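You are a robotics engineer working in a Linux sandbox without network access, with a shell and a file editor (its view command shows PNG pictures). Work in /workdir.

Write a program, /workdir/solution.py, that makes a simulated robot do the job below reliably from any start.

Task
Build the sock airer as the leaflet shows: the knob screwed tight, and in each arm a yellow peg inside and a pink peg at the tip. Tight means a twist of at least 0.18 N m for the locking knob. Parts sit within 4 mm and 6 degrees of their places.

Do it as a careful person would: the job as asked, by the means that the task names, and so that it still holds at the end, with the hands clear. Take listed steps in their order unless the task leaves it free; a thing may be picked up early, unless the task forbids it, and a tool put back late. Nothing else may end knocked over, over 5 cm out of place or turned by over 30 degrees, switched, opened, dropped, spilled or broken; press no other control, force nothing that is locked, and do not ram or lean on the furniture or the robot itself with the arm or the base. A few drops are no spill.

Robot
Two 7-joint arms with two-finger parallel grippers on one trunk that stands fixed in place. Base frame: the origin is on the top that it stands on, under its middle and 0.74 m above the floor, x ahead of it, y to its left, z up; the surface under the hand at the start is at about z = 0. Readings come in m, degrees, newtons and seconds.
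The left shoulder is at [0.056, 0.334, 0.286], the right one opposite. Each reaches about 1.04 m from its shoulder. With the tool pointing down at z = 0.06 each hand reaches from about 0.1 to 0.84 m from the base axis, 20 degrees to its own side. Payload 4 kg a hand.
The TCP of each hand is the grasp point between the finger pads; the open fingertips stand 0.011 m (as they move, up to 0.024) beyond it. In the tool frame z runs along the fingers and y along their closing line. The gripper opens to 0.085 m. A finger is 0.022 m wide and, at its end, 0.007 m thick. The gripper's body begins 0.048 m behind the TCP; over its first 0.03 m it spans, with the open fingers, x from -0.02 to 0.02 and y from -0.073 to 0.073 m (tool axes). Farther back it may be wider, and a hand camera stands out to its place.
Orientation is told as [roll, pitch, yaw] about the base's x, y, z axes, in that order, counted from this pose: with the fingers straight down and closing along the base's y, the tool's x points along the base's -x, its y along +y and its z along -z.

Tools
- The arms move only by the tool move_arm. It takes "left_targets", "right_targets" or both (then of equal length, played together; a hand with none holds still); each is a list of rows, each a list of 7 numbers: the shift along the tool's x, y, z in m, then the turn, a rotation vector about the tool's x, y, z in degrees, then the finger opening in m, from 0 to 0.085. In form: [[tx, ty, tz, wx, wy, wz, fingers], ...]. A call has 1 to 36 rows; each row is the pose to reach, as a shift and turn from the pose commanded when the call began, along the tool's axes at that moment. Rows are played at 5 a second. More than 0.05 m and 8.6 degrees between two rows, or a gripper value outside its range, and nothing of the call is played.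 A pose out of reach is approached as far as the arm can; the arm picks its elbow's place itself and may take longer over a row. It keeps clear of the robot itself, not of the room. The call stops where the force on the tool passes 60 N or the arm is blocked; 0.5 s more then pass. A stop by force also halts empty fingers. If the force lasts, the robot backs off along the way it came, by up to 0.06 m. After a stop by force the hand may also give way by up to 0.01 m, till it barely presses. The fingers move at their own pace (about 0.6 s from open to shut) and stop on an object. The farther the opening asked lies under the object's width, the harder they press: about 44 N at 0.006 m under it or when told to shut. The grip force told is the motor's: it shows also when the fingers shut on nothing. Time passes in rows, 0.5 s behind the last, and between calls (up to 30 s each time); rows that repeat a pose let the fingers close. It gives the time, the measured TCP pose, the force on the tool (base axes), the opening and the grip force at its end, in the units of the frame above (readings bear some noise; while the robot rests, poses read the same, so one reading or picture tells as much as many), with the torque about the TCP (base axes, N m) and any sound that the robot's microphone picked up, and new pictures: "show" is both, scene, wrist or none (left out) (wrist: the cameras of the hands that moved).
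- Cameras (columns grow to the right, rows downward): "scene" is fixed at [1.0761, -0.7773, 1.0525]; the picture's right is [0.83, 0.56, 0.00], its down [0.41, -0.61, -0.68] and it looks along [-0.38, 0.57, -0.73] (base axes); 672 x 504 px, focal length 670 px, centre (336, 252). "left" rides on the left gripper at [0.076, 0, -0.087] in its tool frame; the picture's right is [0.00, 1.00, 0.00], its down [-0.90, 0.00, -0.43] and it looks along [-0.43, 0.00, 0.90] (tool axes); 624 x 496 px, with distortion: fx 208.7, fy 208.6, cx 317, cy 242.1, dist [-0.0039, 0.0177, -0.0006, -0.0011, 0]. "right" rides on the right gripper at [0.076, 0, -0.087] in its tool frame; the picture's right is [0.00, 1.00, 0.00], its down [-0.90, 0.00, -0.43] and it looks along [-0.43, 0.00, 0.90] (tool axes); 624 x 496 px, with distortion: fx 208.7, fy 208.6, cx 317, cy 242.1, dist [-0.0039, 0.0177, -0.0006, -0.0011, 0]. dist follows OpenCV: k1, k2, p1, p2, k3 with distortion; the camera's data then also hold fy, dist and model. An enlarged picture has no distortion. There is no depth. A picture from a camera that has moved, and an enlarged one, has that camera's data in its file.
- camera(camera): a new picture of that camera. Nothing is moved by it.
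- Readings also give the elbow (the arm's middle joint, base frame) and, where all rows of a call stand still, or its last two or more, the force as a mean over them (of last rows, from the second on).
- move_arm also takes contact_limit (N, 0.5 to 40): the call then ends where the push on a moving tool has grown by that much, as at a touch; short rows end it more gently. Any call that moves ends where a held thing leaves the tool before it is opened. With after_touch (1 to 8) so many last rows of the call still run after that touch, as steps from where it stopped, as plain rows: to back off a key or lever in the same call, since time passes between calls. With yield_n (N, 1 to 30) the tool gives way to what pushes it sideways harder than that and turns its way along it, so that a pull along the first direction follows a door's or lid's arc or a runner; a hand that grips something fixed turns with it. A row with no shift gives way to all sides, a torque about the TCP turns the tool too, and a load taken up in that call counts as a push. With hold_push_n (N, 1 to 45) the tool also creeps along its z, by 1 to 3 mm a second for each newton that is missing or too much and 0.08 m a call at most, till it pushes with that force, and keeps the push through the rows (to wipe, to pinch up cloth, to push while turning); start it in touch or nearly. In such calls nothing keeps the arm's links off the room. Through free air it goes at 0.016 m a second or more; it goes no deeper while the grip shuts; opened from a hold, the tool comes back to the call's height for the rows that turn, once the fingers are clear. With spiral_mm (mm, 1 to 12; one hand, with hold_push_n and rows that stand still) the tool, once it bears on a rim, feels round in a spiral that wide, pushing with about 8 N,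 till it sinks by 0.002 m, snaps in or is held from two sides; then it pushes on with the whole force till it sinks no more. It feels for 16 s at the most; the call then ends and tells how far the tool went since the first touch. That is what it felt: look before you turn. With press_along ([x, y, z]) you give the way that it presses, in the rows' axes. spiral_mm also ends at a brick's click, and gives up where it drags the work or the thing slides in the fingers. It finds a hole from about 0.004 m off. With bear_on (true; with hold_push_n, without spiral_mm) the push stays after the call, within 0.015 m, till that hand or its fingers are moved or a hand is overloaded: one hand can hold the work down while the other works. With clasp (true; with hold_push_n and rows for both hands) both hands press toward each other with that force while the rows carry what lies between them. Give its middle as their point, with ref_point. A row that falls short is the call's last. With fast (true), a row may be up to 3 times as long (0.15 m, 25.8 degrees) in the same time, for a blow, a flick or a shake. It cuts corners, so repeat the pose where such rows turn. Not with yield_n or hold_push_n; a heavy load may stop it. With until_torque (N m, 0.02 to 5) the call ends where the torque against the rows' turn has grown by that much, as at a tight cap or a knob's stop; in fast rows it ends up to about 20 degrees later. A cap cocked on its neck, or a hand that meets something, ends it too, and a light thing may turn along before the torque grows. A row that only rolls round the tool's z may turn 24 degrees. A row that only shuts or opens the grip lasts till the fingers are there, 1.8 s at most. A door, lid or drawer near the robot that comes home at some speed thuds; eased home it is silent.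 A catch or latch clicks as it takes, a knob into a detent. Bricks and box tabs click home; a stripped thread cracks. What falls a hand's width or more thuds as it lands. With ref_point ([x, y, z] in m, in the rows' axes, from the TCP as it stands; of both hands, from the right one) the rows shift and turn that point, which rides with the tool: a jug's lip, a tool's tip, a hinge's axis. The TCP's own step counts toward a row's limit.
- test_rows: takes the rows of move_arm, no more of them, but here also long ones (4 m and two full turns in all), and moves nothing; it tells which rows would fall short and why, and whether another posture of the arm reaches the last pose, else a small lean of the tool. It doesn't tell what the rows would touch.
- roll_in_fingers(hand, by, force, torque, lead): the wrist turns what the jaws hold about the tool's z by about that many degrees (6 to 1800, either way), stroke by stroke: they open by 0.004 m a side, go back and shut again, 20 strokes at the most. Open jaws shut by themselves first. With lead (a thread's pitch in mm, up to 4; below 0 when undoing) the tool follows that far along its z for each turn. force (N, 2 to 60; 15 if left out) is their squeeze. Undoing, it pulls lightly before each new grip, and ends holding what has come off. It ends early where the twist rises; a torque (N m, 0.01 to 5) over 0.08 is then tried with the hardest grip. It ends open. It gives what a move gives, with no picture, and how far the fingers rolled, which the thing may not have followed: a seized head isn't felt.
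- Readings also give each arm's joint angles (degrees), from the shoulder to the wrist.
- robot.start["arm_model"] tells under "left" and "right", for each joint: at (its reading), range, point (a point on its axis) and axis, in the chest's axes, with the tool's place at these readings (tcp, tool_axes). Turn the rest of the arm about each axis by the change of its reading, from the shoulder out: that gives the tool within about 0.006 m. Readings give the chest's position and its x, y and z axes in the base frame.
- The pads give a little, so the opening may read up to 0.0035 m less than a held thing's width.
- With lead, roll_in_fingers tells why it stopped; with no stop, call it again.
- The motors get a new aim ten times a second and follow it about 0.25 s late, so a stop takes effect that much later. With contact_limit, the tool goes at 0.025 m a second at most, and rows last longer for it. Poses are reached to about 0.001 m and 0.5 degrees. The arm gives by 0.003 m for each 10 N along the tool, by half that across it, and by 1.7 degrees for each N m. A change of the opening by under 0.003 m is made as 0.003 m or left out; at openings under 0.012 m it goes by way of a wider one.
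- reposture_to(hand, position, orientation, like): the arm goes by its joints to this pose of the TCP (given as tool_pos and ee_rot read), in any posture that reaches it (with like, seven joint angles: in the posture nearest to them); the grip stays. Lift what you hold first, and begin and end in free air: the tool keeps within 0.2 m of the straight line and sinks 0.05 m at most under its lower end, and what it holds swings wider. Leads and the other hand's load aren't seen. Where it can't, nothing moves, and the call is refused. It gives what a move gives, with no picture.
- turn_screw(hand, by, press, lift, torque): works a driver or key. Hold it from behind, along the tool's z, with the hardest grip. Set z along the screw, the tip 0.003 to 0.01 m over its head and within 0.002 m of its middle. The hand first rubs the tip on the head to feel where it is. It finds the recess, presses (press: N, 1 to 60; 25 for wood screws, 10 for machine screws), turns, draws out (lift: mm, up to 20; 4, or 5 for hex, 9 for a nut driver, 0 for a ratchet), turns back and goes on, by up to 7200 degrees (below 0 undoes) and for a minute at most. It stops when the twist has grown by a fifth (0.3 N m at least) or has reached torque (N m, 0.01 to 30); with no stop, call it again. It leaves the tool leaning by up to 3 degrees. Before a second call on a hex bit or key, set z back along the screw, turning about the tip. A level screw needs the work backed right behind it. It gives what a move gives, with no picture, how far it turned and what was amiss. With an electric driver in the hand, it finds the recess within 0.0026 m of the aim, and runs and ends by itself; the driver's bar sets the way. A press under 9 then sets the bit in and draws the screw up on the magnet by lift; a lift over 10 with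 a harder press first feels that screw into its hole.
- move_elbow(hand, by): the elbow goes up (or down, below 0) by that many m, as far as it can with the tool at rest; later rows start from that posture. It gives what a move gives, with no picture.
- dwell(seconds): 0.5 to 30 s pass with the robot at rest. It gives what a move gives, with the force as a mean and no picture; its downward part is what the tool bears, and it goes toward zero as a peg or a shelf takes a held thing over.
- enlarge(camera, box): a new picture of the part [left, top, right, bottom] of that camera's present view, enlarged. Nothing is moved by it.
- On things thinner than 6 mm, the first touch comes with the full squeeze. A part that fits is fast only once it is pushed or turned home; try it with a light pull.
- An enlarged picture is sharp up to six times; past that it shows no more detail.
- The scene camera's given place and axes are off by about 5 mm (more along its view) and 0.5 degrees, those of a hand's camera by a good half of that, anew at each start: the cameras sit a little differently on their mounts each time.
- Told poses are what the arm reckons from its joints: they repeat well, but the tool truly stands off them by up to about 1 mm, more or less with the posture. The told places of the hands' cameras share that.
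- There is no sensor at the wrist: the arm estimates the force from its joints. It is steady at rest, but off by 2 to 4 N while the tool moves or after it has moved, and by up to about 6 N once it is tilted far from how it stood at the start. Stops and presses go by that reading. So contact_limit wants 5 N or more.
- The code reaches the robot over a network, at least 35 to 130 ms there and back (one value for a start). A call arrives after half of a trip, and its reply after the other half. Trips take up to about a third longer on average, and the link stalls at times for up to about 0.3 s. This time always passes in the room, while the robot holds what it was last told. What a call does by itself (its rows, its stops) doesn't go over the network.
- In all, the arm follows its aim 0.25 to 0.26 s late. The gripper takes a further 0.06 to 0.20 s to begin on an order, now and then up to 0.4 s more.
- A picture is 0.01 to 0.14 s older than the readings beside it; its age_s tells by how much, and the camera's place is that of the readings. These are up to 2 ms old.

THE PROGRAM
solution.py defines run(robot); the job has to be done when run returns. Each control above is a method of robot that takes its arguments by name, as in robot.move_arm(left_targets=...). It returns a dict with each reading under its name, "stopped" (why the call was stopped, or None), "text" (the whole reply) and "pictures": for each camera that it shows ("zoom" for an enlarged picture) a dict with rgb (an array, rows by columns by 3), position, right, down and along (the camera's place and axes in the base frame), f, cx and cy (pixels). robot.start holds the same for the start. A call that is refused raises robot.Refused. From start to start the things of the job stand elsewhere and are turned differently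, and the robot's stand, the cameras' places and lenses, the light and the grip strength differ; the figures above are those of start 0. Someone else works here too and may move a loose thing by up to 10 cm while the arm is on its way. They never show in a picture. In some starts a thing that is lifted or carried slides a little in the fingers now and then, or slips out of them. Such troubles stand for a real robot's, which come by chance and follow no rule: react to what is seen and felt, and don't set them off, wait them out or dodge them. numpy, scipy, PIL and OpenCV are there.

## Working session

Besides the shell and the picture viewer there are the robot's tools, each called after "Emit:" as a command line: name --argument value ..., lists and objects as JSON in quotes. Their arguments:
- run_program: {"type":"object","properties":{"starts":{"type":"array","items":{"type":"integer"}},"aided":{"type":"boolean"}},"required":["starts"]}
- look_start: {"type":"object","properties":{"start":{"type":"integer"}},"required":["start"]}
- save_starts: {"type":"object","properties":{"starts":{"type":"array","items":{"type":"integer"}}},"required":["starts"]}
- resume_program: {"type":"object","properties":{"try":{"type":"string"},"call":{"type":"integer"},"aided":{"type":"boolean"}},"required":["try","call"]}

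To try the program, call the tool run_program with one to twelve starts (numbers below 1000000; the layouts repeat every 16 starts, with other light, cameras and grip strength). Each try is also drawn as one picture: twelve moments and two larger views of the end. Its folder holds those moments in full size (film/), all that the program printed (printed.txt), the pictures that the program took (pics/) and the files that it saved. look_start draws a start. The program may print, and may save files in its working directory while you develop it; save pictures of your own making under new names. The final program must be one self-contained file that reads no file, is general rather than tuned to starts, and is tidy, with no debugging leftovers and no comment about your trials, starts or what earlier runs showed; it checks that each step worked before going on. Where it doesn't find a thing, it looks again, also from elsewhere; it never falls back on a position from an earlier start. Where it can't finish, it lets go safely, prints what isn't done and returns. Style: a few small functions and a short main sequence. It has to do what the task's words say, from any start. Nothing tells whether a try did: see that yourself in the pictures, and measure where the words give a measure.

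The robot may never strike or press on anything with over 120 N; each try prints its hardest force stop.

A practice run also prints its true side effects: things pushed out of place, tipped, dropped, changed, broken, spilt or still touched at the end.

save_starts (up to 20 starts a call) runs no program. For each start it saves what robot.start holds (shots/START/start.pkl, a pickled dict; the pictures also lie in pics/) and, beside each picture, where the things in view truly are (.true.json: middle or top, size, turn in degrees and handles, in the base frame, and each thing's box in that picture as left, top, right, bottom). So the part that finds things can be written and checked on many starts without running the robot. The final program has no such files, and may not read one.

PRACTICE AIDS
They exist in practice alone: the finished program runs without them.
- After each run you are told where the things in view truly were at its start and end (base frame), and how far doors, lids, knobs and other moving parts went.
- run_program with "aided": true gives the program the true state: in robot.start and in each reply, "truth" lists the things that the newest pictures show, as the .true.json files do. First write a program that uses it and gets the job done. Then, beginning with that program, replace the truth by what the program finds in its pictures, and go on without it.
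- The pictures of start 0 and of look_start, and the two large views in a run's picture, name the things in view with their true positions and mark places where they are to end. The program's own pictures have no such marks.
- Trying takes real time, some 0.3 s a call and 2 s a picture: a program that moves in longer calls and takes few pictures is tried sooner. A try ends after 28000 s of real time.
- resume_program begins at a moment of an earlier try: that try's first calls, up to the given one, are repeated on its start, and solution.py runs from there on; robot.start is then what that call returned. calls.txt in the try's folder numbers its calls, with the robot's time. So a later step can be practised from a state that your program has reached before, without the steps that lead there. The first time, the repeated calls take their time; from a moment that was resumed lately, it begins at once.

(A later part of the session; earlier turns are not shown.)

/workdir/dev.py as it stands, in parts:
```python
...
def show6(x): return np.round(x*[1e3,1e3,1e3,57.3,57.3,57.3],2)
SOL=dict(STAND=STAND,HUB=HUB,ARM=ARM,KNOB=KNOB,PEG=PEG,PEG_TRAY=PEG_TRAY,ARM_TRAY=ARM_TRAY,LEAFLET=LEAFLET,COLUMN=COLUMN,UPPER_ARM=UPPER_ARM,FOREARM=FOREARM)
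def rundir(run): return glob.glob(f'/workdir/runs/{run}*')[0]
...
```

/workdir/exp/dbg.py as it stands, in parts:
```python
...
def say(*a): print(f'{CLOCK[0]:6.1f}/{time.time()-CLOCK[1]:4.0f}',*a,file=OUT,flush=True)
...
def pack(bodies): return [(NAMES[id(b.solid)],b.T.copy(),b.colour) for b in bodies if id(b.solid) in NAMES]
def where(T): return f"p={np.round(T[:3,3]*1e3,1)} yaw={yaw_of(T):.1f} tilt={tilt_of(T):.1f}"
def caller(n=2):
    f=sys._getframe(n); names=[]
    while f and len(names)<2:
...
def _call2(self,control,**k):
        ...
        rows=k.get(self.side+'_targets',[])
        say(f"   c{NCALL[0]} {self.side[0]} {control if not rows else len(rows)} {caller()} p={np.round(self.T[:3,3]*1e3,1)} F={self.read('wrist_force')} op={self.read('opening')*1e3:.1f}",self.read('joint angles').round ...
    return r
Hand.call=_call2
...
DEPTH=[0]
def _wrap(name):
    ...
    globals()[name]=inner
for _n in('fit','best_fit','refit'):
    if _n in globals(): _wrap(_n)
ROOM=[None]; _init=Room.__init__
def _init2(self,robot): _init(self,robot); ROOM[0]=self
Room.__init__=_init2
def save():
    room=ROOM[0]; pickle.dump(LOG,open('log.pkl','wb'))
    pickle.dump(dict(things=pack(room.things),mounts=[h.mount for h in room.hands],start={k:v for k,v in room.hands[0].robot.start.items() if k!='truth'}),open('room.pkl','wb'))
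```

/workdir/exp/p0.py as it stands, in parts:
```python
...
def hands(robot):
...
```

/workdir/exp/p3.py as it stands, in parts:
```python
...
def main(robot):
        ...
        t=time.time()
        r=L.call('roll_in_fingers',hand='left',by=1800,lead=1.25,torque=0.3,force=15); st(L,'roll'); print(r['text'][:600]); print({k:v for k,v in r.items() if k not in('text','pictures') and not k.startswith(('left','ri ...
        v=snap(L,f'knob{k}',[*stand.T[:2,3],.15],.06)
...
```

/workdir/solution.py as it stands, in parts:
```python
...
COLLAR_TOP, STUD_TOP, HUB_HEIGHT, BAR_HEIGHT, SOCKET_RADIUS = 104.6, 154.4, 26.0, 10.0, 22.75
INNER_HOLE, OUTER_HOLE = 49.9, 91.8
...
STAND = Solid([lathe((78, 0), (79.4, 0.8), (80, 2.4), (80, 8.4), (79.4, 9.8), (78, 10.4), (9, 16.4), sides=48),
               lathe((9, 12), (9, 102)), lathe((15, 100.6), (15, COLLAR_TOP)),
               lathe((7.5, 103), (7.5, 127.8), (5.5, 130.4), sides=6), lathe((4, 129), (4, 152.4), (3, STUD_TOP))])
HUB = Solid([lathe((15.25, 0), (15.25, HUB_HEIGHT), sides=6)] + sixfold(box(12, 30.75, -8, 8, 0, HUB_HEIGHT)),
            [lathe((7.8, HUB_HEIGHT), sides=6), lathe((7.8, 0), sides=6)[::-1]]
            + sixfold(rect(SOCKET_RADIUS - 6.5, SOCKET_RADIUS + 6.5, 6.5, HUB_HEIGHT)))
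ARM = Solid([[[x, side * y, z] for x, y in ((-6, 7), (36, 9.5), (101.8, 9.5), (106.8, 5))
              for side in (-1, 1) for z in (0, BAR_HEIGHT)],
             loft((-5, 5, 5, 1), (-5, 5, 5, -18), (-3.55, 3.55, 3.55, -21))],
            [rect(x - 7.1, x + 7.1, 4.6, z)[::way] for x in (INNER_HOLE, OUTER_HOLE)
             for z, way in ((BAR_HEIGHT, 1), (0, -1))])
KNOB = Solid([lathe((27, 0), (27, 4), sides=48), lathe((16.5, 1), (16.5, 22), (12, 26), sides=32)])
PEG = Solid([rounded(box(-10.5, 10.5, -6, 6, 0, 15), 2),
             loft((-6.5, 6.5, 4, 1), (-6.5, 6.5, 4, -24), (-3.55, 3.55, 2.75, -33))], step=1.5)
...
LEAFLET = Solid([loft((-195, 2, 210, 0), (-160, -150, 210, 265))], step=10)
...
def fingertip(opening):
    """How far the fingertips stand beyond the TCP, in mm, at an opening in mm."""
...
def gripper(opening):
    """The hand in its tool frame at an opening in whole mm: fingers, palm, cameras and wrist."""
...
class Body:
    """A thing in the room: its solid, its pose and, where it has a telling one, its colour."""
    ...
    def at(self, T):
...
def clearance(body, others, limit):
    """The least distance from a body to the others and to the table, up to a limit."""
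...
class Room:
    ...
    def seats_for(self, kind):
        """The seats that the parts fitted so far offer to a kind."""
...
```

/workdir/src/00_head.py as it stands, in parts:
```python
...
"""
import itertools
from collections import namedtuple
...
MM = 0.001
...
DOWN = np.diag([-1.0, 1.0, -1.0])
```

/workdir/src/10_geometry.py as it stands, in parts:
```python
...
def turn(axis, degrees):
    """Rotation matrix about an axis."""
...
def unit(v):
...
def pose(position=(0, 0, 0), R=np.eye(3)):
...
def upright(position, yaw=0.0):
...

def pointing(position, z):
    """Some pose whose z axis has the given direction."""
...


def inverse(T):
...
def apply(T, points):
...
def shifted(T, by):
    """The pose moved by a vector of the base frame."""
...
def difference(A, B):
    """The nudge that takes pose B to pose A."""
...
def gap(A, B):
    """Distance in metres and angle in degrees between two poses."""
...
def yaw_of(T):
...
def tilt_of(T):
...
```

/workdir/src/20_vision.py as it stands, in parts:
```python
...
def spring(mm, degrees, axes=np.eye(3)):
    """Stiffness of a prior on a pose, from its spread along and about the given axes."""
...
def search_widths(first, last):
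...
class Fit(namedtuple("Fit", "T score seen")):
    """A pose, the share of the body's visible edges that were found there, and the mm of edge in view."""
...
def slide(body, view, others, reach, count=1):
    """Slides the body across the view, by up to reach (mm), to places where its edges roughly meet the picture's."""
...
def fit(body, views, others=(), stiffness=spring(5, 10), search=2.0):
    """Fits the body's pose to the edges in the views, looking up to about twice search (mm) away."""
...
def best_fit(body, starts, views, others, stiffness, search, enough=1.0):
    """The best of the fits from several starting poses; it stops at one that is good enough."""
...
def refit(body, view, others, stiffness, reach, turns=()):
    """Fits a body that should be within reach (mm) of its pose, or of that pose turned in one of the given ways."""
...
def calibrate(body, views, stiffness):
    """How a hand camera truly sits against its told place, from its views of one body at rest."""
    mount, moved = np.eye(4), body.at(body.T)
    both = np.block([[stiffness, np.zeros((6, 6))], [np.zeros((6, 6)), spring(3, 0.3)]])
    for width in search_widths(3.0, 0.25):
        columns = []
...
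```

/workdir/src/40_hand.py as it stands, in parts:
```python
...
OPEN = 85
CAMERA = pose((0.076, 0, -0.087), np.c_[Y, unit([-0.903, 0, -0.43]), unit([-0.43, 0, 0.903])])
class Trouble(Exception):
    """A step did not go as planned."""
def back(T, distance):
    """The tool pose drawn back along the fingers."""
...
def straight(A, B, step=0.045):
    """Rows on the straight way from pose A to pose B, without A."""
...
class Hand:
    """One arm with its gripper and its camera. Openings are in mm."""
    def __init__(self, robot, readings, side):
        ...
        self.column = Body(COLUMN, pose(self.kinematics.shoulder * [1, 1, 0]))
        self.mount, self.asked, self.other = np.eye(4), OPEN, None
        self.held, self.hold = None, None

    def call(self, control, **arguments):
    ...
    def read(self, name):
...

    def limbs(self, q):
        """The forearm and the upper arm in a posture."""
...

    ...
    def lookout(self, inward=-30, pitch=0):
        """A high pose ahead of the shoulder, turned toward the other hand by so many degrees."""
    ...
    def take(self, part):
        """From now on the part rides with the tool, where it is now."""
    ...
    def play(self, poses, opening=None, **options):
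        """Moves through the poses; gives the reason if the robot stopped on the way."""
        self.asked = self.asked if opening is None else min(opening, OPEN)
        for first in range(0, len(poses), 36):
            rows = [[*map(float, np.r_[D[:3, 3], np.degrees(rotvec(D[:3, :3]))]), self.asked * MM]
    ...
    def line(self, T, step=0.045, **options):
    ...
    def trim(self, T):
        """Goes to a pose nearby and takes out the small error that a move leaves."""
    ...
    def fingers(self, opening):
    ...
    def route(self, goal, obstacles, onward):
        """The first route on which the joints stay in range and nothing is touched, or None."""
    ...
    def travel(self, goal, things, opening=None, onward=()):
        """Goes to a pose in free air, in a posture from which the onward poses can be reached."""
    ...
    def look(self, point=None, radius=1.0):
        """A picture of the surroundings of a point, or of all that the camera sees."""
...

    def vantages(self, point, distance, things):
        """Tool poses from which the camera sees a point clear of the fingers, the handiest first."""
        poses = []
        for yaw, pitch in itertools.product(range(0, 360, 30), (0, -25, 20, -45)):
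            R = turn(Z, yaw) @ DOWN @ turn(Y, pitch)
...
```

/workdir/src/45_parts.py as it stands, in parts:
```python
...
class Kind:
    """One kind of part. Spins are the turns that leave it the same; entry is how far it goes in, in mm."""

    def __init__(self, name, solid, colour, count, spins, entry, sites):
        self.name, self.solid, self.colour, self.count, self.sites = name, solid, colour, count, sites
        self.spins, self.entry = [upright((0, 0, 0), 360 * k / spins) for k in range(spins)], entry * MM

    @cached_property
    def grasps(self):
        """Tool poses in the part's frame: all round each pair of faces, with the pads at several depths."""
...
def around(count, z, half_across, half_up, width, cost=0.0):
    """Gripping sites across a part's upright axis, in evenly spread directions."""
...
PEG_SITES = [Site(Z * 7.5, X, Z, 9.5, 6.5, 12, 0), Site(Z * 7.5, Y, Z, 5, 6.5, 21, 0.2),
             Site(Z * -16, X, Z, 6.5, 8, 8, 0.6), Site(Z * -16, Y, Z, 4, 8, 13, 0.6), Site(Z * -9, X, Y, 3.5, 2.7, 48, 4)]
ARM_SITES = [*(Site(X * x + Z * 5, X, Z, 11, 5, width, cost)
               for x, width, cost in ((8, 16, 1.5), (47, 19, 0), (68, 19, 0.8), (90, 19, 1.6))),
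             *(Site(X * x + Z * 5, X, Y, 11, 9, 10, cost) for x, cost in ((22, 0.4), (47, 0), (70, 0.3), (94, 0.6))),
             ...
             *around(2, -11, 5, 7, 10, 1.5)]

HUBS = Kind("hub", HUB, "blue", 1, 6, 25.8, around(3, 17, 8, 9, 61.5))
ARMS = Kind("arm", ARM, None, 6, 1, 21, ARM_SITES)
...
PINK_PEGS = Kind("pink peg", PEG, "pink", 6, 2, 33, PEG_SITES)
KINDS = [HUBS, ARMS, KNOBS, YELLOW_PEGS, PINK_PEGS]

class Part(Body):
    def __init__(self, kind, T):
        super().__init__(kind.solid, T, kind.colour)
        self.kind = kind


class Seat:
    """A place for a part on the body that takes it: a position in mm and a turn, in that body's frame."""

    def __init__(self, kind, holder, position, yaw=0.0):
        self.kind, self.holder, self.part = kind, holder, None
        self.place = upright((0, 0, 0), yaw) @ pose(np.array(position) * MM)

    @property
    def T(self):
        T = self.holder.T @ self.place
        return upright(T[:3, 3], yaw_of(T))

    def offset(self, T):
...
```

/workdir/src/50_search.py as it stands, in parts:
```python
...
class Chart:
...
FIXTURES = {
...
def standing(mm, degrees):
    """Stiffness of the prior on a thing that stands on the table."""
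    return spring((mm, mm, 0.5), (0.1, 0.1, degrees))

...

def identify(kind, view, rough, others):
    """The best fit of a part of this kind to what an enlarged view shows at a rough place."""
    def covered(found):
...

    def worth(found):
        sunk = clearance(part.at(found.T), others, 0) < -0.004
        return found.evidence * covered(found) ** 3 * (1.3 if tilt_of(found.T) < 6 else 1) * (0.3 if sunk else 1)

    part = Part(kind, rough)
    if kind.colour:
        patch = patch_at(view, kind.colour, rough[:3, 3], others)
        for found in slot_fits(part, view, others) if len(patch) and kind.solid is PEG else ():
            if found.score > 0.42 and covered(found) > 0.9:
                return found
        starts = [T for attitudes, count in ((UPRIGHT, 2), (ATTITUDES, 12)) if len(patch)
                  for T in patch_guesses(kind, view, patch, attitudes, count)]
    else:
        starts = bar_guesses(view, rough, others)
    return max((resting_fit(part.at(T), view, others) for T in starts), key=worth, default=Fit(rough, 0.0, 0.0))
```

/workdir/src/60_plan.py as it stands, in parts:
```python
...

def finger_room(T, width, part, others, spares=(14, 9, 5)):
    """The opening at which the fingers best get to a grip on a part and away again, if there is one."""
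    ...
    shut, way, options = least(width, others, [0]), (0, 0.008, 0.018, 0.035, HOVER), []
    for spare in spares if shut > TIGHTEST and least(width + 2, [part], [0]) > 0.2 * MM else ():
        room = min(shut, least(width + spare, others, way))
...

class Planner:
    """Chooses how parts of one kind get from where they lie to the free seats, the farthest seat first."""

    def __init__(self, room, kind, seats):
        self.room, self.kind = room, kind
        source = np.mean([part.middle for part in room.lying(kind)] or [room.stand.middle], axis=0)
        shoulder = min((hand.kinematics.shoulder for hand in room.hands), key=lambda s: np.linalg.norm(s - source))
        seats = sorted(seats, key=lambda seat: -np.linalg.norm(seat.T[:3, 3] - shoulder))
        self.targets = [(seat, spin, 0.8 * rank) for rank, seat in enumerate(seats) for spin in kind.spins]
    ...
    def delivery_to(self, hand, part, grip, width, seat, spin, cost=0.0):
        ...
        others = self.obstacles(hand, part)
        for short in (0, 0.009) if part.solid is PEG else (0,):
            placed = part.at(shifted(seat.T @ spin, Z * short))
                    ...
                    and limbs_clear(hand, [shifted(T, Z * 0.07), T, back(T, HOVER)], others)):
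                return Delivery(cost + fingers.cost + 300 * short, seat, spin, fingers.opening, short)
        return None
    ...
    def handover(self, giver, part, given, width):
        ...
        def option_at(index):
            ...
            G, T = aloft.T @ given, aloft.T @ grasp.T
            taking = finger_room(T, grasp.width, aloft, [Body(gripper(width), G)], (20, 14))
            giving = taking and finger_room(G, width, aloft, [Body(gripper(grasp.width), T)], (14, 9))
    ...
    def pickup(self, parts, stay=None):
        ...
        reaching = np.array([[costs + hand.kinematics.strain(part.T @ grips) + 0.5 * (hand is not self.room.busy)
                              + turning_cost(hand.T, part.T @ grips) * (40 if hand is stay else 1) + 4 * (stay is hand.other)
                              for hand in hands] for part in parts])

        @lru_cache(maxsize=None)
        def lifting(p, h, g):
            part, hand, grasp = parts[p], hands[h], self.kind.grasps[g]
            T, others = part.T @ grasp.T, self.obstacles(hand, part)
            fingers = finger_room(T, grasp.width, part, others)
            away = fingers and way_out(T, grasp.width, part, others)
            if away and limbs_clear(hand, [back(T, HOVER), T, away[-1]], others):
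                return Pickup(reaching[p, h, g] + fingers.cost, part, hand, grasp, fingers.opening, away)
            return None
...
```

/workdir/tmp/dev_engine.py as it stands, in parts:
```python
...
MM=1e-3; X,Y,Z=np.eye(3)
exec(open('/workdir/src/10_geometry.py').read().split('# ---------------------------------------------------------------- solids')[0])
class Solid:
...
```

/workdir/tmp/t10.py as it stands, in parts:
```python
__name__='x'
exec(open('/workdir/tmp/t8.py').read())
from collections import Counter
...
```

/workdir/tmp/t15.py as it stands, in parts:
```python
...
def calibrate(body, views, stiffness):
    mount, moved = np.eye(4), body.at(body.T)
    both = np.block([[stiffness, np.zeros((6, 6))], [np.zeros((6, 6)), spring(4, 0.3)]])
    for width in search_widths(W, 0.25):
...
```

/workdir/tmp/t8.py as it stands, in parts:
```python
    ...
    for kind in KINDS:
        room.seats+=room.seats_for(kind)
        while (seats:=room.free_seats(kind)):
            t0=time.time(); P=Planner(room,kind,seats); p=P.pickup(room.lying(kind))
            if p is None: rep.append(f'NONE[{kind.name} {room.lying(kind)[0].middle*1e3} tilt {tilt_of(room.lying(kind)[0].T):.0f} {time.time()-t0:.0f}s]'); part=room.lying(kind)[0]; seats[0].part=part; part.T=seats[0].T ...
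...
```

```bash
cd /workdir && python3 - <<'EOF'
import re
def sub(p,old,new,n=1):
    s=open(p).read(); assert s.count(old)>=1,(p,old); open(p,'w').write(s.replace(old,new) if n==0 else s.replace(old,new,n))
sub('src/10_geometry.py','''def pointing(''','''def levelled(T, z):
    """The pose set upright at a height."""
    return upright((*T[:2, 3], z), yaw_of(T))


def pointing(''')
sub('src/20_vision.py','spring(3, 0.3)]])','spring(4, 0.3)]])')
sub('src/20_vision.py','search_widths(3.0, 0.25)','search_widths(8.0, 0.25)')
sub('src/40_hand.py','''        self.asked = self.asked if opening is None else min(opening, OPEN)
        rows = self.route(goal''','''        self.asked = self.asked if opening is None or self.held else min(opening, OPEN)
        rows = self.route(goal''')
sub('src/40_hand.py','''    def vantages(self, point, distance, things):''','''    def vantages(self, point, distance, things, pitches=(0, -25, 20, -45)):''')
sub('src/40_hand.py','itertools.product(range(0, 360, 30), (0, -25, 20, -45))','itertools.product(range(0, 360, 30), pitches)')
sub('src/40_hand.py','''    def limbs(self, q):''','''    @property
    def force(self):
        return self.read("wrist_force")

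    def limbs(self, q):''')

# parts
sub('src/45_parts.py','''    """One kind of part. Spins are the turns that leave it the same; entry is how far it goes in, in mm."""

    def __init__(self, name, solid, colour, count, spins, entry, sites):
        self.name, self.solid, self.colour, self.count, self.sites = name, solid, colour, count, sites
        self.spins, self.entry = [upright((0, 0, 0), 360 * k / spins) for k in range(spins)], entry * MM
''','''    """One kind of part, with lengths in mm.

    Spins are the turns that leave it the same. Entry is how far it goes into its seat, and shorts are how far
    from home the hand may leave it. From there it is driven home with the fingertips at a point and an opening.
    """

    def __init__(self, name, solid, colour, count, spins, sites, entry, shorts, drive):
        self.name, self.solid, self.colour, self.count, self.sites = name, solid, colour, count, sites
        self.spins = [upright((0, 0, 0), 360 * k / spins) for k in range(spins)]
        self.entry, self.shorts, self.drive = entry * MM, np.array(shorts) * MM, drive
''')
s=open('src/45_parts.py').read()
old=s[s.index('HUBS = Kind'):s.index('KINDS = [')]
new='''KNOB_SITES = around(6, 15, 3, 7, 33) + around(6, 2, 3, 2, 54, 1.5)

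HUBS = Kind("hub", HUB, "blue", 1, 6, around(3, 17, 8, 9, 61.5), 25.8, [0], ((0, 0, 26), 20))
ARMS = Kind("arm", ARM, None, 6, 1, ARM_SITES, 21, [0], ((6, 0, 10), 0))
KNOBS = Kind("locking knob", KNOB, "blue", 1, 12, KNOB_SITES, 13.8, [7.8], ((0, 0, 12), 48))
YELLOW_PEGS = Kind("yellow peg", PEG, "yellow", 6, 2, PEG_SITES, 33, [0, 9], ((0, 0, 15), 0))
PINK_PEGS = Kind("pink peg", PEG, "pink", 6, 2, PEG_SITES, 33, [0, 9], ((0, 0, 15), 0))
'''
s=s.replace('\n'+old,new)
s=s.replace('''        self.kind = kind


class Seat:
    """A place for a part on the body that takes it: a position in mm and a turn, in that body's frame."""
''','''        self.kind, self.mishaps = kind, 0


class Seat:
    """A place for a part on the body that takes it: a position in mm and a turn, in that body's frame."""
''')
s=s.replace('self.kind, self.holder, self.part = kind, holder, None','self.kind, self.holder, self.part, self.home = kind, holder, None, False')
s=s.replace('''        T = self.holder.T @ self.place
        return upright(T[:3, 3], yaw_of(T))
''','''        return self.holder.T @ self.place
''')
open('src/45_parts.py','w').write(s)

# search: likely start, sunk fits
sub('src/50_search.py','''def identify(kind, view, rough, others):
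    """The best fit of a part of this kind to what an enlarged view shows at a rough place."""''','''def identify(kind, view, rough, others, likely=None):
    """The best fit of a part of this kind to what an enlarged view shows at a rough place or a likely pose."""''')
s=open('src/50_search.py').read()
old=s[s.index('    def worth(found):'):]
new='''    def worth(found):
        return found.evidence * covered(found) ** 3 * (1.3 if tilt_of(found.T) < 6 else 1)

    def resting(starts):
        fits = (resting_fit(part.at(T), view, others) for T in starts)
        return [found for found in fits if clearance(part.at(found.T), others, 0) > -0.005]

    part = Part(kind, rough)
    patch = patch_at(view, kind.colour, rough[:3, 3], others) if kind.colour else None
    if kind.colour and not len(patch):
        return Fit(rough, 0.0, 0.0)
    for found in slot_fits(part, view, others) if kind.solid is PEG else ():
        if found.score > 0.42 and covered(found) > 0.9:
            return found
    fits = [] if likely is None else resting([refit(part.at(likely), view, others, spring(4, 5), 6).T])
    if not any(found.score > 0.82 and covered(found) > 0.9 for found in fits):
        fits += resting([*patch_guesses(kind, view, patch, UPRIGHT, 2), *patch_guesses(kind, view, patch, ATTITUDES, 12)]
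                        if kind.colour else bar_guesses(view, rough, others))
    return max(fits, key=worth, default=Fit(rough, 0.0, 0.0))
'''
open('src/50_search.py','w').write(s.replace(old,new))
sub('src/50_search.py','return spring((mm, mm, 0.5), (0.1, 0.1, degrees))','return spring((mm, mm, 0.3), (0.1, 0.1, degrees))')

# planner
sub('src/60_plan.py','for spare in spares if shut > TIGHTEST and least(width + 2, [part], [0]) > 0.2 * MM else ():','for spare in spares if shut > TIGHTEST else ():')
sub('src/60_plan.py','''def finger_room(''','''@lru_cache(maxsize=None)
def sound(kind, index):
    """Whether in one of a kind's grasps nothing but the pads touches the part."""
    grasp = kind.grasps[index]
    return clearance(Body(gripper(grasp.width + 2), pose(Z) @ grasp.T), [Body(kind.solid, pose(Z))], MM) > 0.2 * MM


def finger_room(''')
sub('src/60_plan.py','''        for short in (0, 0.009) if part.solid is PEG else (0,):''','''        for short in self.kind.shorts:''')
sub('src/60_plan.py','cost + fingers.cost + 300 * short, seat','cost + fingers.cost + 300 * (short - self.kind.shorts[0]), seat')
sub('src/60_plan.py','''            taking = finger_room(T, grasp.width, aloft''','''            taking = sound(self.kind, index) and finger_room(T, grasp.width, aloft''')
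sub('src/60_plan.py','''            fingers = finger_room(T, grasp.width, part, others)
            away''','''            fingers = sound(self.kind, g) and finger_room(T, grasp.width, part, others)
            away''')
sub('src/60_plan.py','''                              + turning_cost(hand.T, part.T @ grips) * (40 if hand is stay else 1) + 4 * (stay is hand.other)
''','''                              + turning_cost(hand.T, part.T @ grips) * (40 if hand is stay else 1) + 4 * (stay is hand.other)
                              + sum(failure_cost(T, part.T @ grips) for T in self.room.failed_grips)
''')
sub('src/60_plan.py','''class Planner:''','''def failure_cost(T, poses):
    """A cost for gripping near a pose at which a grip has failed, and more for gripping in the same way."""
    distance = np.linalg.norm(poses[:, :3, 3] - T[:3, 3], axis=1)
    alike = (poses[:, :3, 2] @ T[:3, 2] > 0.98) & (np.abs(poses[:, :3, 1] @ T[:3, 1]) > 0.95)
    return 1.0 * (distance < 0.03) + 3.0 * (alike & (distance < 0.015))


class Planner:''')
sub('src/60_plan.py','''    def __init__(self, room, kind, seats):
        self.room, self.kind = room, kind''','''    def __init__(self, room, kind):
        self.room, self.kind = room, kind''')
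sub('src/60_plan.py','seats = sorted(seats, key','seats = sorted(room.free_seats(kind), key')
EOF
cat > src/70_room.py <<'EOF'
# ---------------------------------------------------------------- what stands where

HOME = 2.2 * MM
TRAYS = {"arm tray": [ARMS], "peg tray": [HUBS, KNOBS, YELLOW_PEGS, PINK_PEGS]}


def credible(body, found):
    return found.score > (0.42 if body.solid is PEG else 0.55) and found.seen > 35


class Room:
    """The hands, and the things on the table as they were last seen."""

    def __init__(self, robot):
        readings = dict(robot.start)
        self.hands = left, right = Hand(robot, readings, "left"), Hand(robot, readings, "right")
        left.other, right.other, self.busy = right, left, left
        self.fixtures, self.loose, self.seats = {}, [], []
        self.leads, self.failed_grips, self.surveys = [], [], 0

    @property
    def stand(self):
        return self.fixtures["stand"]

    @property
    def things(self):
        return [*self.fixtures.values(), *self.loose, *self.seated(*KINDS)]

    def besides(self, *bodies):
        return [thing for thing in self.things if thing not in bodies]

    def lying(self, kind):
        return [part for part in self.loose if part.kind is kind]

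    def seated(self, *kinds):
        return [seat.part for seat in self.seats if seat.kind in kinds and seat.part]

    def doubted(self, part):
        return sum(np.linalg.norm(T[:3, 3] - part.middle) < 0.03 for T in self.failed_grips) > 1

    def unseen(self, kind):
        """How many parts of a kind are neither on the airer nor known to lie somewhere."""
        return kind.count - len(self.seated(kind)) - sum(not self.doubted(part) for part in self.lying(kind))

    def unfinished(self, kind):
        return kind.count - sum(seat.home for seat in self.seats if seat.kind is kind)

    def free_seats(self, kind):
        return [seat for seat in self.seats if seat.kind is kind and not seat.part]

    def add_seats(self, kind):
        """Notes the seats that the parts fitted so far offer to a kind."""
        if kind is HUBS or kind is KNOBS:
            self.seats.append(Seat(kind, self.stand, (0, 0, COLLAR_TOP + (HUB_HEIGHT + BAR_HEIGHT) * (kind is KNOBS))))
        elif kind is ARMS:
            self.seats += [Seat(kind, *self.seated(HUBS), (SOCKET_RADIUS, 0, HUB_HEIGHT), 60 * k) for k in range(6)]
        else:
            hole = INNER_HOLE if kind is YELLOW_PEGS else OUTER_HOLE
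            self.seats += [Seat(kind, arm, (hole, 0, BAR_HEIGHT)) for arm in self.seated(ARMS)]

    def move(self, body, T):
        """Gives a body of the airer a new place and heading; what sits on it goes along."""
        T = levelled(T, body.T[2, 3])
        for seat in self.seats:
            if seat.holder is body and seat.part:
                self.move(seat.part, T @ inverse(body.T) @ seat.part.T)
        body.T = T

    def park(self, hand):
        if gap(hand.T, hand.lookout())[0] > 0.01:
            hand.travel(hand.lookout(), self.things)

    def go(self, hand, T, opening=None, onward=()):
        """Takes one hand to a pose, with the other out of its way."""
        self.park(hand.other)
        self.busy = hand
        hand.travel(T, self.things, opening, onward)

    def view_from(self, point, distance, choice=0, **options):
        """Brings a camera near a point, from another side for each choice, and gives its hand."""
        def handiness(hand):
            return bool(hand.held), abs(np.linalg.norm(hand.kinematics.shoulder - point) - 0.5)

        for hand in sorted(self.hands, key=handiness):
            vantages = list(itertools.islice(hand.vantages(point, distance, self.things, **options), 3 * choice + 1))
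            if vantages:
                self.go(hand, vantages[-1], OPEN)
                return hand
        raise Trouble("no camera gets there")


def find_fixtures(room):
    """Looks over the whole table with both hands for the leaflet, the stand and the trays."""
    views, found = [], {}
    for stops in (((0, 0), (35, 0), (35, 25)), ((-30, 0), (15, 25), (55, 0))):
        for hand, stop in itertools.product(room.hands, stops):
            room.go(hand, hand.lookout(*stop))
            views.append(hand.look())
        chart, found = Chart(views, (), 0.008, (0.45, 0), (0.48, 0.76), 0.004, 3), {}
        for name, fixture in FIXTURES.items():
            best = find_fixture(fixture, chart, views, [*found.values(), *room.seated(*KINDS)])
            if best.score > 0.35:
                found[name] = Body(fixture.solid, levelled(best.T, 0))
        if len(found) == len(FIXTURES):
            break
    moved = {name: body for name, body in found.items()
             if name not in room.fixtures or gap(body.T, room.fixtures[name].T)[0] > 0.008}
    if "stand" in moved and "stand" in room.fixtures:
        follow_stand(room, moved.pop("stand").T[:3, 3])
    room.fixtures.update(moved)
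    if "stand" not in room.fixtures:
        raise Trouble("the stand is not to be seen")


def follow_stand(room, position):
    """Moves the airer to where its stand is now seen, and measures how it has turned."""
    def evidence(yaw):
        motion = room.stand.T @ upright((0, 0, 0), yaw) @ inverse(room.stand.T)
        return sum(found.evidence for part in room.seated(HUBS, ARMS) for found in slide(part.at(motion @ part.T), view, (), 2.5))

    room.move(room.stand, pose(position, room.stand.T[:3, :3]))
    top = apply(room.stand.T, Z * 0.13)
    view = room.view_from(top, 0.26).look(top, 0.14)
    room.move(room.stand, refit(room.stand, view, room.seated(*KINDS), standing(5, 0.1), 8).T)
    room.move(room.stand, room.stand.T @ upright((0, 0, 0), max(sorted(range(-30, 30), key=abs), key=evidence)))


def measure_hexagon(room, views):
    """Turns the bare stand as its hexagon shows in the views."""
    T = room.stand.T
    starts = [T @ upright((0, 0, 0), yaw) for yaw in range(-30, 30, 10)]
    found = best_fit(Body(HEXAGON, T), starts, views, [Body(STUD, T), *room.loose], standing(1, 10), 1.0)
    if found.score > 0.5:
        room.move(room.stand, upright(T[:3, 3], yaw_of(found.T)))


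def calibrate_camera(room, hand):
    """Measures the stand from three sides, and with it how the hand's camera sits."""
    point, views, sides = apply(room.stand.T, Z * 0.125), [], []
    for apart in (0, 100, 100, 50, 50):
        vantages = (T for T in hand.vantages(point, 0.2, room.things) if all(gap(T, B)[1] > apart for B in sides))
        if len(sides) < 3 and (T := next(vantages, None)) is not None:
            room.go(hand, T)
            sides.append(T)
            views.append(hand.look(point, 0.06))
    mount, T = calibrate(room.stand, views, spring((10, 10, 0.2), 0.05))
    if fit(room.stand.at(T), views, (), standing(0.1, 0.1), 0.4).score < 0.55:
        raise Trouble("the stand is not where it was")
    hand.mount, hand.calibrated = mount, True
    room.move(room.stand, T)
    measure_hexagon(room, views)


def explore(room, point, kinds, choice):
    """Looks at the table round a point and notes the parts of these kinds that are not yet known."""
    hand = room.view_from(point, 0.36, choice)
    wide = hand.look()
    for tray in (room.fixtures[name] for name in TRAYS if name in room.fixtures):
        if np.linalg.norm(tray.middle - point) < 0.15:
            found = refit(tray, hand.look(tray.middle, 0.16), room.besides(tray), standing(5, 2), 8)
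            tray.T = levelled(found.T, 0) if found.score > 0.35 else tray.T
    for kind in kinds:
        known = [body for body in room.things if body.solid is LEAFLET or getattr(body, "kind", None) is kind]
        for rough in sightings(kind, wide, known, point) if room.unseen(kind) > 0 else ():
            if room.unseen(kind) > 0:
                found = identify(kind, hand.look(rough[:3, 3], kind.solid.radius + 0.018), rough, room.things)
                part = Part(kind, found.T)
                if credible(part, found) and clearance(part, room.loose, 0) > -0.004:
                    room.loose.append(part)


def survey(room, kind):
    """Finds everything anew: in the trays, where parts were last seen and, till one of a kind is found, all over."""
    held = [hand.held for hand in room.hands if hand.held]
    leads, room.leads = room.leads + [part.middle for part in room.loose if part not in held], []
    room.loose, choice, room.surveys = held, room.surveys % 3, room.surveys + 1
    find_fixtures(room)
    for hand in room.hands[::-1]:
        if not hand.calibrated:
            calibrate_camera(room, hand)
    grid = np.array([(x, y, 0) for x in (0.22, 0.45, 0.68) for y in (-0.5, -0.25, 0, 0.25, 0.5)])
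    grid = sorted(grid, key=lambda point: np.linalg.norm(point - [*leads, room.stand.middle][0]))
    places = [(room.fixtures[name].middle, kinds, False) for name, kinds in TRAYS.items() if name in room.fixtures]
    places += [(point * [1, 1, 0], KINDS, False) for point in leads] + [(point, [kind], True) for point in grid]
    visited = []
    for point, kinds, afield in places:
        kinds = [other for other in kinds if room.unseen(other) > 0
                 and not any(other in seen and np.linalg.norm(point - there) < 0.1 for there, seen in visited)]
        if kinds and not (afield and room.unseen(kind) < room.unfinished(kind)):
            visited.append((point, kinds))
            with contextlib.suppress(Trouble):
                explore(room, point, kinds, choice)


def measure_loose(room, hand, part):
    """Looks at a lying part from close by."""
    view, others = hand.look(part.middle, part.solid.radius + 0.018), room.besides(part)
    found = identify(part.kind, view, upright(part.middle, yaw_of(part.T)), others, part.T)
    if not credible(part, found) or clearance(part.at(found.T), [body for body in room.loose if body is not part], 0) < -0.004:
        raise Trouble(f"the {part.kind.name} is not where it was")
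    part.T = found.T


def measure_held(room, hand, looking=None):
    """Looks how the part sits in a hand's fingers, with that hand's camera or another's."""
    part, R = hand.held, hand.T[:3, :3]
    view, others = (looking or hand).look(part.middle, part.solid.radius + 0.012), room.besides(part)
    found = refit(part, view, others, spring((2, 1.5, 2), (1.5, 3, 1.5), R), 4)
    if found.score < 0.7:
        turns = [turn(R[:, 1], angle) for angle in range(-42, 43, 6)] + [turn(part.T[:3, 0], angle) for angle in (-28, 28)]
        found = max(found, refit(part, view, others, spring((3, 1.5, 3), 3, R), 15, turns), key=lambda f: f.evidence - 3 * (f is not found))
    if not credible(part, found):
        raise Trouble(f"the {part.kind.name} is not seen well in the fingers")
    part.T = found.T
    hand.take(part)


def measure_seat(room, hand, seat):
    """Looks at the body that offers a seat; tells whether it was found about where it should be."""
    holder, before = seat.holder, seat.T[:3, 3]
    view = hand.look(before + Z * seat.kind.entry * (holder is room.stand), 0.035 if holder is room.stand else 0.05)
    stiffness = spring((2, 2, 0.7), (0.5, 0.5, 0.1 if holder is room.stand else 2))
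    found = refit(holder, view, room.besides(holder), stiffness, 6)
    if not credible(holder, found):
        return False
    T = upright(apply(found.T, seat.place[:3, 3]), yaw_of(found.T)) @ pose(-seat.place[:3, 3])
    room.move(room.stand, shifted(room.stand.T, apply(T, seat.place[:3, 3]) - before))
    room.move(holder, T)
    if seat.kind is HUBS and not seat.part:
        measure_hexagon(room, [view])
    return True


def inspect(room, hand, seat):
    """Looks how a part sits in its seat, if need be from other sides, and notes whether it is home."""
    part, seat.home = seat.part, False
    for choice in range(3):
        hand = room.view_from(seat.T[:3, 3], 0.2, choice - 1, pitches=(-25, -40)) if choice else hand
        measure_seat(room, hand, seat)
        view, others = hand.look(part.middle, part.solid.radius + 0.015), room.besides(part)
        home, fits = seat.T @ seat.offset(part.T).spin, []
        for height in (part.T[2, 3] - home[2, 3], *np.arange(0, seat.kind.entry, 0.011)):
            fits.append(refit(part.at(shifted(home, Z * height)), view, others, spring((0.7, 0.7, 5), (2, 3, 3)), 6))
            if fits[-1].score > 0.75:
                break
        found = max(fits, key=lambda found: found.evidence)
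        offset = seat.offset(found.T)
        if credible(part, found) and offset.aside < 0.004 and offset.above > -0.005:
            seat.home = offset.above < HOME and offset.angle < 8
            part.T = levelled(found.T, home[2, 3]) if seat.home else found.T
            return hand
    room.leads.append(part.middle)
    seat.part = None
    raise Trouble(f"the {part.kind.name} is not in its seat")


def review(room):
    """Looks down on the airer, notes how its arms stand and inspects every part that is not plainly there."""
    top = apply(room.stand.T, Z * 0.14)
    hand = room.view_from(top, 0.25)
    view, doubtful = hand.look(top, 0.135), []
    for seat in room.seats:
        if seat.part and seat.kind is not HUBS:
            turns = [turn(Z, angle) for angle in (-6, -3, 3, 6) if seat.kind is ARMS]
            found = refit(seat.part, view, room.besides(seat.part), spring((3, 3, 1), (1, 3, 3)), 9, turns)
            if not credible(seat.part, found):
                doubtful.append(seat)
            elif seat.kind is ARMS:
                room.move(seat.part, found.T)
    for seat in doubtful:
        inspect(room, room.view_from(seat.T[:3, 3], 0.2, pitches=(-25, -40)), seat)
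EOF
cat > src/80_handling.py <<'EOF'
# ---------------------------------------------------------------- handling parts

CLEAR_HEIGHT, MOUTH, GIVE = 0.178, 2.5 * MM, 0.3 * MM
KNOB_PITCH, KNOB_TORQUE = 1.25, 0.3


def grip(hand, T, width):
    """Closes in on a grip from just behind it and shuts the fingers; backs off if they don't get the part."""
    opening = hand.asked
    hand.trim(back(T, 0.025))
    if not hand.line(T, contact_limit=8) or gap(hand.T, T)[0] < 0.002:
        hand.trim(T)
        hand.fingers(0)
        if abs(hand.opening - width) <= 4:
            return
        hand.fingers(opening)
    hand.line(back(hand.T, HOVER))
    raise Trouble("the fingers did not get the part")


def let_go(hand, opening):
    hand.held = None
    hand.fingers(opening)
    hand.line(back(hand.T, HOVER))


def pick_up(room, kind):
    """Lifts the part of a kind that is best to get, after a close look at it."""
    planner = Planner(room, kind)
    plan = planner.pickup(room.lying(kind))
    for looks in range(4):
        if plan is None:
            raise Trouble(f"there is no room to grip the {kind.name}")
        hand, part, T = plan.hand, plan.part, plan.part.T @ plan.grasp.T
        distance, angle = gap(back(T, HOVER), hand.T)
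        if looks and distance < 0.015 and angle < 12:
            break
        room.go(hand, back(T, HOVER), plan.opening, [T, *plan.away])
        if looks < 3:
            measure_loose(room, hand, part)
            plan = planner.pickup([part], stay=hand)
    hand.asked = min(plan.opening, OPEN)
    room.failed_grips.append(T)
    grip(hand, T, plan.grasp.width)
    hand.take(part)
    aside, up, away = plan.away
    if hand.play(straight(hand.T, aside) + straight(aside, up), contact_limit=12):
        hand.line(T)
        let_go(hand, plan.opening)
        raise Trouble(f"the {kind.name} does not come free")
    room.failed_grips.pop()
    hand.line(away)


def pass_over(room, giver, plan):
    """Hands the held part to the other hand, high over the table."""
    part, taker = giver.held, giver.other
    room.go(giver, plan.place @ inverse(giver.hold))
    measure_held(room, giver)
    T = part.T @ plan.grasp.T
    taker.travel(back(T, HOVER), room.things, plan.opening, [T])
    measure_held(room, giver, taker)
    grip(taker, part.T @ plan.grasp.T, plan.grasp.width)
    taker.take(part)
    let_go(giver, plan.release)


def put_down(room, hand):
    """Lays the held part on a free spot of a tray or of the table."""
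    part, others = hand.held, [*room.besides(hand.held), *hand.other.parked_bodies, hand.column]
    spots = [apply(room.fixtures[name].T, (x * MM, y * MM, 0.004)) for name in TRAYS if name in room.fixtures
             for x in (-80, 0, 80) for y in (-50, 10, 50)]
    spots += [apply(room.stand.T, turn(Z, way) @ X * 0.2) for way in range(0, 360, 30)]
    opening, options = min(hand.opening + 14, OPEN), []
    for spot, yaw in itertools.product(spots, range(0, 360, 30)):
        T = pose(spot, turn(Z, yaw) @ DOWN)
        T = shifted(T, Z * (spot[2] - min(part.at(T @ hand.hold).bottom, Body(gripper(hand.opening), T).bottom)))
        above = shifted(T, Z * 0.02)
        space = min(clearance(body, others, 0.018) for body in (part.at(above @ hand.hold), Body(gripper(opening), above)))
        options.append((hand.kinematics.strain(T[None])[0] + (0.018 - space) / MM, T))
    for _, T in sorted(options, key=lambda option: option[0]):
        if limbs_clear(hand, [back(T, HOVER), T], others):
            room.go(hand, back(T, HOVER), onward=[T])
            hand.line(T, 0.004, contact_limit=6)
            return let_go(hand, opening)
    raise Trouble("there is no place to put the part down")


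def enter(hand, mouth, feel):
    """Lowers the part from just over its seat into the mouth, with feel also by feeling round; tells if it went in."""
    inside = shifted(mouth, -Z * (MOUTH + 0.0055))
    hand.line(shifted(mouth, Z * 0.002), contact_limit=8)
    hand.trim(mouth)
    hand.line(inside, 0.002, contact_limit=7)
    if feel and hand.T[2, 3] > inside[2, 3] + 0.002:
        hand.play([hand.T] * 2, hold_push_n=9, spiral_mm=4, press_along=(-hand.T[2, :3]).tolist())
    return hand.T[2, 3] < inside[2, 3] + 0.002


def push(hand, height, strokes=5):
    """Pushes straight down till the tool is past a height or gets no further, giving way to the sides."""
    rest = hand.force
    for _ in range(strokes):
        before, force = hand.T[2, 3], hand.force - rest
        aside = np.sign(force) * np.maximum(np.abs(force) - 2, 0) * GIVE / 2
        hand.line(shifted(hand.T, (*aside[:2], height - before - 0.002)), contact_limit=30)
        if hand.T[2, 3] < height - MM or hand.T[2, 3] > before - 0.5 * MM:
            break
    return max(hand.force[2] - rest[2], 0) * GIVE


def screw(hand):
    """Turns the knob down the stud, stroke by stroke; tells whether it got tight."""
    hand.held = None
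    for _ in range(4):
        reply = hand.call("roll_in_fingers", hand=hand.side, by=1800, lead=KNOB_PITCH, torque=KNOB_TORQUE, force=15)
        hand.asked = hand.opening
        if "torque asked" in (reply["stopped"] or ""):
            return True
    return False


def over_seat(hand, home):
    """The tool pose that holds the part over its seat, clear of the airer and out of the camera's way."""
    T = shifted(home @ inverse(hand.hold), Z * (CLEAR_HEIGHT - hand.held.at(home).bottom))
    return shifted(T, -0.03 * unit((apply(T, CAMERA[:3, 3]) - home[:3, 3]) * [1, 1, 0]))


def insert(room, hand, planner, plan):
    """Measures the held part against its seat and pushes it in. After a miss it looks again and feels for the way."""
    part, seat = hand.held, plan.seat
    for attempt, yaw in enumerate((0, 0, 6, -6) if part.kind is HUBS else (0, 0, 0)):
        room.go(hand, over_seat(hand, seat.T @ plan.spin), onward=[seat.T @ plan.spin @ inverse(hand.hold)])
        measure_held(room, hand)
        if not measure_seat(room, hand, seat):
            raise Trouble("the airer is not where it was")
        plan = planner.delivery_to(hand, part, inverse(hand.hold), hand.opening, seat, plan.spin)
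        if plan is None:
            raise Trouble(f"the {part.kind.name} has slid in the fingers")
        T = seat.T @ plan.spin @ upright((0, 0, 0), yaw) @ inverse(hand.hold)
        over = shifted(T, Z * (CLEAR_HEIGHT - part.at(seat.T).bottom))
        hand.line(over)
        if enter(hand, shifted(T, Z * (part.kind.entry + MOUTH)), feel=attempt > 0):
            strain = push(hand, T[2, 3] + plan.short, 1 if part.kind is KNOBS else 5)
            with contextlib.suppress(Trouble):
                measure_held(room, hand)
            offset = seat.offset(part.T)
            if offset.aside < 0.005 and offset.above < part.kind.entry - 0.002 and offset.angle < 15:
                return leave_in_seat(room, hand, plan, strain)
        hand.line(shifted(hand.T, Z * (over[2, 3] - hand.T[2, 3])))
    raise Trouble(f"the {part.kind.name} does not go into its seat")


def leave_in_seat(room, hand, plan, strain):
    """Lets go of a part that is in its seat, a knob that is held squarely only once it is screwed down."""
    part, seat, tight = hand.held, plan.seat, False
    room.loose.remove(part)
    seat.part = part
    if part.kind is KNOBS and hand.hold[2, 2] < -0.997 and np.linalg.norm(hand.hold[:2, 3]) < 0.0025:
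        tight = screw(hand)
    else:
        hand.line(shifted(hand.T, Z * strain))
    let_go(hand, max(plan.opening, hand.asked))
    inspect(room, hand, seat)
    seat.home &= tight or part.kind is not KNOBS


def drive_home(room, seat):
    """Presses a part that stands proud into its seat with the fingertips, or screws the knob down."""
    part, (point, opening) = seat.part, seat.kind.drive
    others, leans = room.besides(part), (0,) if part.kind is KNOBS else (0, -15, 15)
    grips = np.array([pose(np.array(point) * MM, turn(Z, yaw) @ DOWN @ turn(Y, lean)) @ pose(-Z * fingertip(opening) * MM)
                      for yaw in range(0, 360, 30) for lean in leans])
    poses = levelled(part.T, part.T[2, 3]) @ grips
    options = sorted((hand.kinematics.strain(poses)[i] + turning_cost(hand.T, poses)[i], h, i)
                     for h, hand in enumerate(room.hands) for i in range(len(poses)))
    for _, h, i in options:
        hand = room.hands[h]
        if (clearance(Body(gripper(opening), poses[i]), others, ROOMY) > TIGHTEST
                and limbs_clear(hand, [back(poses[i], HOVER), poses[i]], others)):
            break
    else:
        raise Trouble(f"no hand gets at the {part.kind.name}")
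    room.go(hand, back(poses[i], HOVER), opening, [poses[i]])
    if inspect(room, hand, seat) is not hand or gap(hand.T, back(poses[i], HOVER))[0] > 0.005:
        room.go(hand, back(poses[i], HOVER), opening, [poses[i]])
    T = pose(apply(part.T, np.array(point) * MM), poses[i][:3, :3]) @ pose(-Z * fingertip(opening) * MM)
    hand.trim(back(T, 0.02 if part.kind is KNOBS else 0.003))
    if part.kind is KNOBS:
        hand.line(T, contact_limit=8)
        tight = screw(hand)
    else:
        tight = push(hand, T[2, 3] - seat.offset(part.T).above) >= 0
    hand.line(back(T, HOVER))
    inspect(room, hand, seat)
    seat.home &= tight


def deliver(room, hand):
    """Takes the held part on: into a seat, to the other hand if that one can do better, or else back to the table."""
    part = hand.held
    if part.mishaps > 1:
        put_down(room, hand)
        return survey(room, part.kind)
    measure_held(room, hand)
    planner, held = Planner(room, part.kind), (hand, part, inverse(hand.hold), hand.opening)
    delivery = planner.delivery(*held)
    handover = planner.handover(*held) if delivery is None or delivery.cost > 8 else None
    if handover and (delivery is None or handover.cost + 2 < delivery.cost):
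        return pass_over(room, hand, handover)
    if delivery is None:
        raise Trouble(f"the {part.kind.name} cannot go in as it is held")
    return insert(room, hand, planner, delivery)
EOF
cat > src/90_main.py <<'EOF'
# ---------------------------------------------------------------- the job

def next_step(room, kind):
    """Does the next thing that brings a part of this kind nearer to its seat."""
    holding = [hand for hand in room.hands if hand.held]
    proud = [seat for seat in room.seats if seat.kind is kind and seat.part and not seat.home]
    if holding:
        deliver(room, holding[0])
    elif proud:
        drive_home(room, proud[0])
    elif room.lying(kind):
        pick_up(room, kind)
    else:
        raise Trouble(f"no {kind.name} is in sight")


def take_stock(room):
    """After a mishap: notes what has left the fingers and draws the hands away from the work."""
    for hand in room.hands:
        if hand.held and hand.opening < 4:
            room.leads.append(hand.held.middle)
            hand.held = None
        elif hand.held:
            hand.held.mishaps += 1
        if hand.T[2, 3] < 0.22:
            hand.line(shifted(hand.T, Z * 0.04), contact_limit=10)


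def mount_all(room, kind, problems):
    """Fits all parts of a kind and reviews the airer; after a mishap it looks round anew. Tells whether it got done."""
    lost = not room.fixtures
    for _ in range(12 + 5 * kind.count):
        try:
            if lost:
                survey(room, kind)
                lost = False
            if not any(seat.kind is kind for seat in room.seats):
                room.add_seats(kind)
            due = [other for other in KINDS[:KINDS.index(kind) + 1] if room.unfinished(other)]
            if due:
                next_step(room, due[0])
            elif kind is not HUBS:
                review(room)
            if not due and not any(room.unfinished(other) for other in KINDS[:KINDS.index(kind) + 1]):
                return True
        except problems as problem:
            print(f"Looking again: {problem}.")
            with contextlib.suppress(*problems):
                take_stock(room)
            lost = True
    return False


def run(robot):
    room, problems = Room(robot), (Trouble, robot.Refused)
    all(mount_all(room, kind, problems) for kind in KINDS)
    for hand in room.hands:
        with contextlib.suppress(*problems):
            if hand.held:
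                put_down(room, hand)
        with contextlib.suppress(*problems):
            room.park(hand)
    undone = [f"{kind.name} ({room.unfinished(kind)} of {kind.count})" for kind in KINDS if room.unfinished(kind)]
    print("Not done: " + ", ".join(undone) if undone else "The airer is built.")
EOF
sed -i 's/^import itertools$/import contextlib\nimport itertools/' src/00_head.py
sed -i 's/self.mount, self.asked, self.other = np.eye(4), OPEN, None/self.mount, self.calibrated, self.asked, self.other = np.eye(4), False, OPEN, None/' src/40_hand.py
cat > build.py <<'EOF'
#!/usr/bin/env python3
# build.py [extra files...]: concatenates src/*.py and the given experiment files into solution.py
import sys,glob
files=sorted(glob.glob('/workdir/src/*.py'))+sys.argv[1:]
text='\n\n\n'.join(open(f).read().strip('\n') for f in files)+'\n'
compile(text,'solution.py','exec'); open('/workdir/solution.py','w').write(text); print(len(text.split('\n')),'lines')
EOF
python3 build.py; python3 -m pyflakes solution.py 2>&1 | head
```

```text
1890 lines
python3.13: No module named pyflakes
```

```bash
cd /workdir && df -h . | tail -1; du -sh runs; python3 - <<'EOF'
s=open('exp/dbg.py').read()
s=s.replace("STAND=STAND,HUB=HUB","STAND=STAND,HEXAGON=HEXAGON,STUD=STUD,HUB=HUB")
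s=s.replace('''for _n in('fit','best_fit','refit'):
    if _n in globals(): _wrap(_n)''','''for _n in('fit','best_fit','refit'):
    if _n in globals(): _wrap(_n)
_identify=identify
def identify(kind,view,rough,others,likely=None):
    DEPTH[0]+=1; t=time.time()
    try: f=_identify(kind,view,rough,others,likely)
    finally: DEPTH[0]-=1
    e=view.entry; e['bodies']+=pack([Part(kind,f.T)]); e['fits'].append((rough,f.score,f.seen)); e['likely']=likely
    say(f" idn {e['tag']} {caller()} {kind.name} {where(f.T)} score={f.score:.2f} seen={f.seen:.0f}", '' if likely is None else f'd={show6(difference(f.T,likely))}',f"{time.time()-t:.1f}s")
    return f
def _step(name,owner=None):
    fn=getattr(owner,name) if owner else globals()[name]
    def inner(*a,**k):
        if not owner: say('>>',name,*[x.side if isinstance(x,Hand) else x.name if isinstance(x,Kind) else x.kind.name if isinstance(x,Seat) else '' for x in a])
        t=time.time(); r=fn(*a,**k)
        if owner: say('  plan',name,r and {k:(round(float(v),3) if isinstance(v,float) else v.side if isinstance(v,Hand) else (v.family,v.width) if isinstance(v,Grasp) else np.round(v.T[:3,3]*1e3) if isinstance(v,(Seat,Body)) else v if isinstance(v,int) else '') for k,v in r._asdict().items() if k not in('away','spin','place')},f'{time.time()-t:.1f}s')
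        elif name in('enter','screw','push'): say('<<',name,r)
        elif name=='inspect': say('<< inspect home',a[2].home)
        return r
    setattr(owner,name,inner) if owner else globals().__setitem__(name,inner)
for _n in 'survey pick_up pass_over put_down enter push screw insert leave_in_seat drive_home review inspect follow_stand take_stock explore'.split(): _step(_n)
for _n in ('pickup','handover'): _step(_n,Planner)
_print=print; TROUBLES=[]
def print(*a):
    say('!!',*a); TROUBLES.append(f"{CLOCK[0]:.0f}:"+' '.join(map(str,a)).replace('Looking again: ','').replace('the ','')); save()
    if len(TROUBLES)>MAXT: raise KeyboardInterrupt
MAXT=8
_run=run
def run(robot):
    import traceback
    try: _run(robot)
    except KeyboardInterrupt: pass
    except Exception: say(traceback.format_exc()); _print(traceback.format_exc()[-600:])
    finally:
        save(); _print(' | '.join(TROUBLES),f'real {time.time()-CLOCK[1]:.0f}s')''')
s=s.replace("f=sys._getframe(n); names=[]","f=sys._getframe(n); names=[]")
s=s.replace("""*[l for l in r['text'].split('\\n') if l.split(':')[0] not in r and 'mean' not in l][:2])""","""*[l[:200] for l in r['text'].split('\\n') if l.split(':')[0] not in r and 'mean' not in l and 'stopped' not in l][:2])""")
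s=s.replace("(r['stopped'] or '')[:110]","(r['stopped'] or '')[:130]")
open('exp/dbg.py','w').write(s)
d=open('dev.py').read().replace("SOL=dict(STAND=STAND,","SOL=dict(STAND=STAND,HEXAGON=HEXAGON,STUD=STUD,"); open('dev.py','w').write(d)
t=open('tmp/t8.py').read().replace("room.seats+=room.seats_for(kind)","room.add_seats(kind)").replace("Planner(room,kind,seats)","Planner(room,kind)"); open('tmp/t8.py','w').write(t)
EOF
python3 build.py exp/dbg.py; timeout 200 python3 tmp/t8.py 33 46
```

```text
/dev/vda        252G  2.5G   79G   3% /
815M	runs
1973 lines
33 Hr1 Ar0 Ar0 Ar0 Ar0 Ar1/13,0 Al1/15,15 Ll0s Yr1 Yl2 Yl1 Yl1 Yl1 Yl>r8/8,0 Pr1 Pl2 Pl1 Pl1 Pl1 Pl2/15,15 14s
46 Hl7/45,45 Ar1 Ar0 Ar0 Ar0 Ar1/13,15 Ar3/13,15 Lr0s Yr0 Yr0 Yr0 Yr1 Yr2 Yr>l9/10,0 Pl1 Pr1 Pr1 Pr1 Pr2/15,15 Pr2/15,15 10s
```

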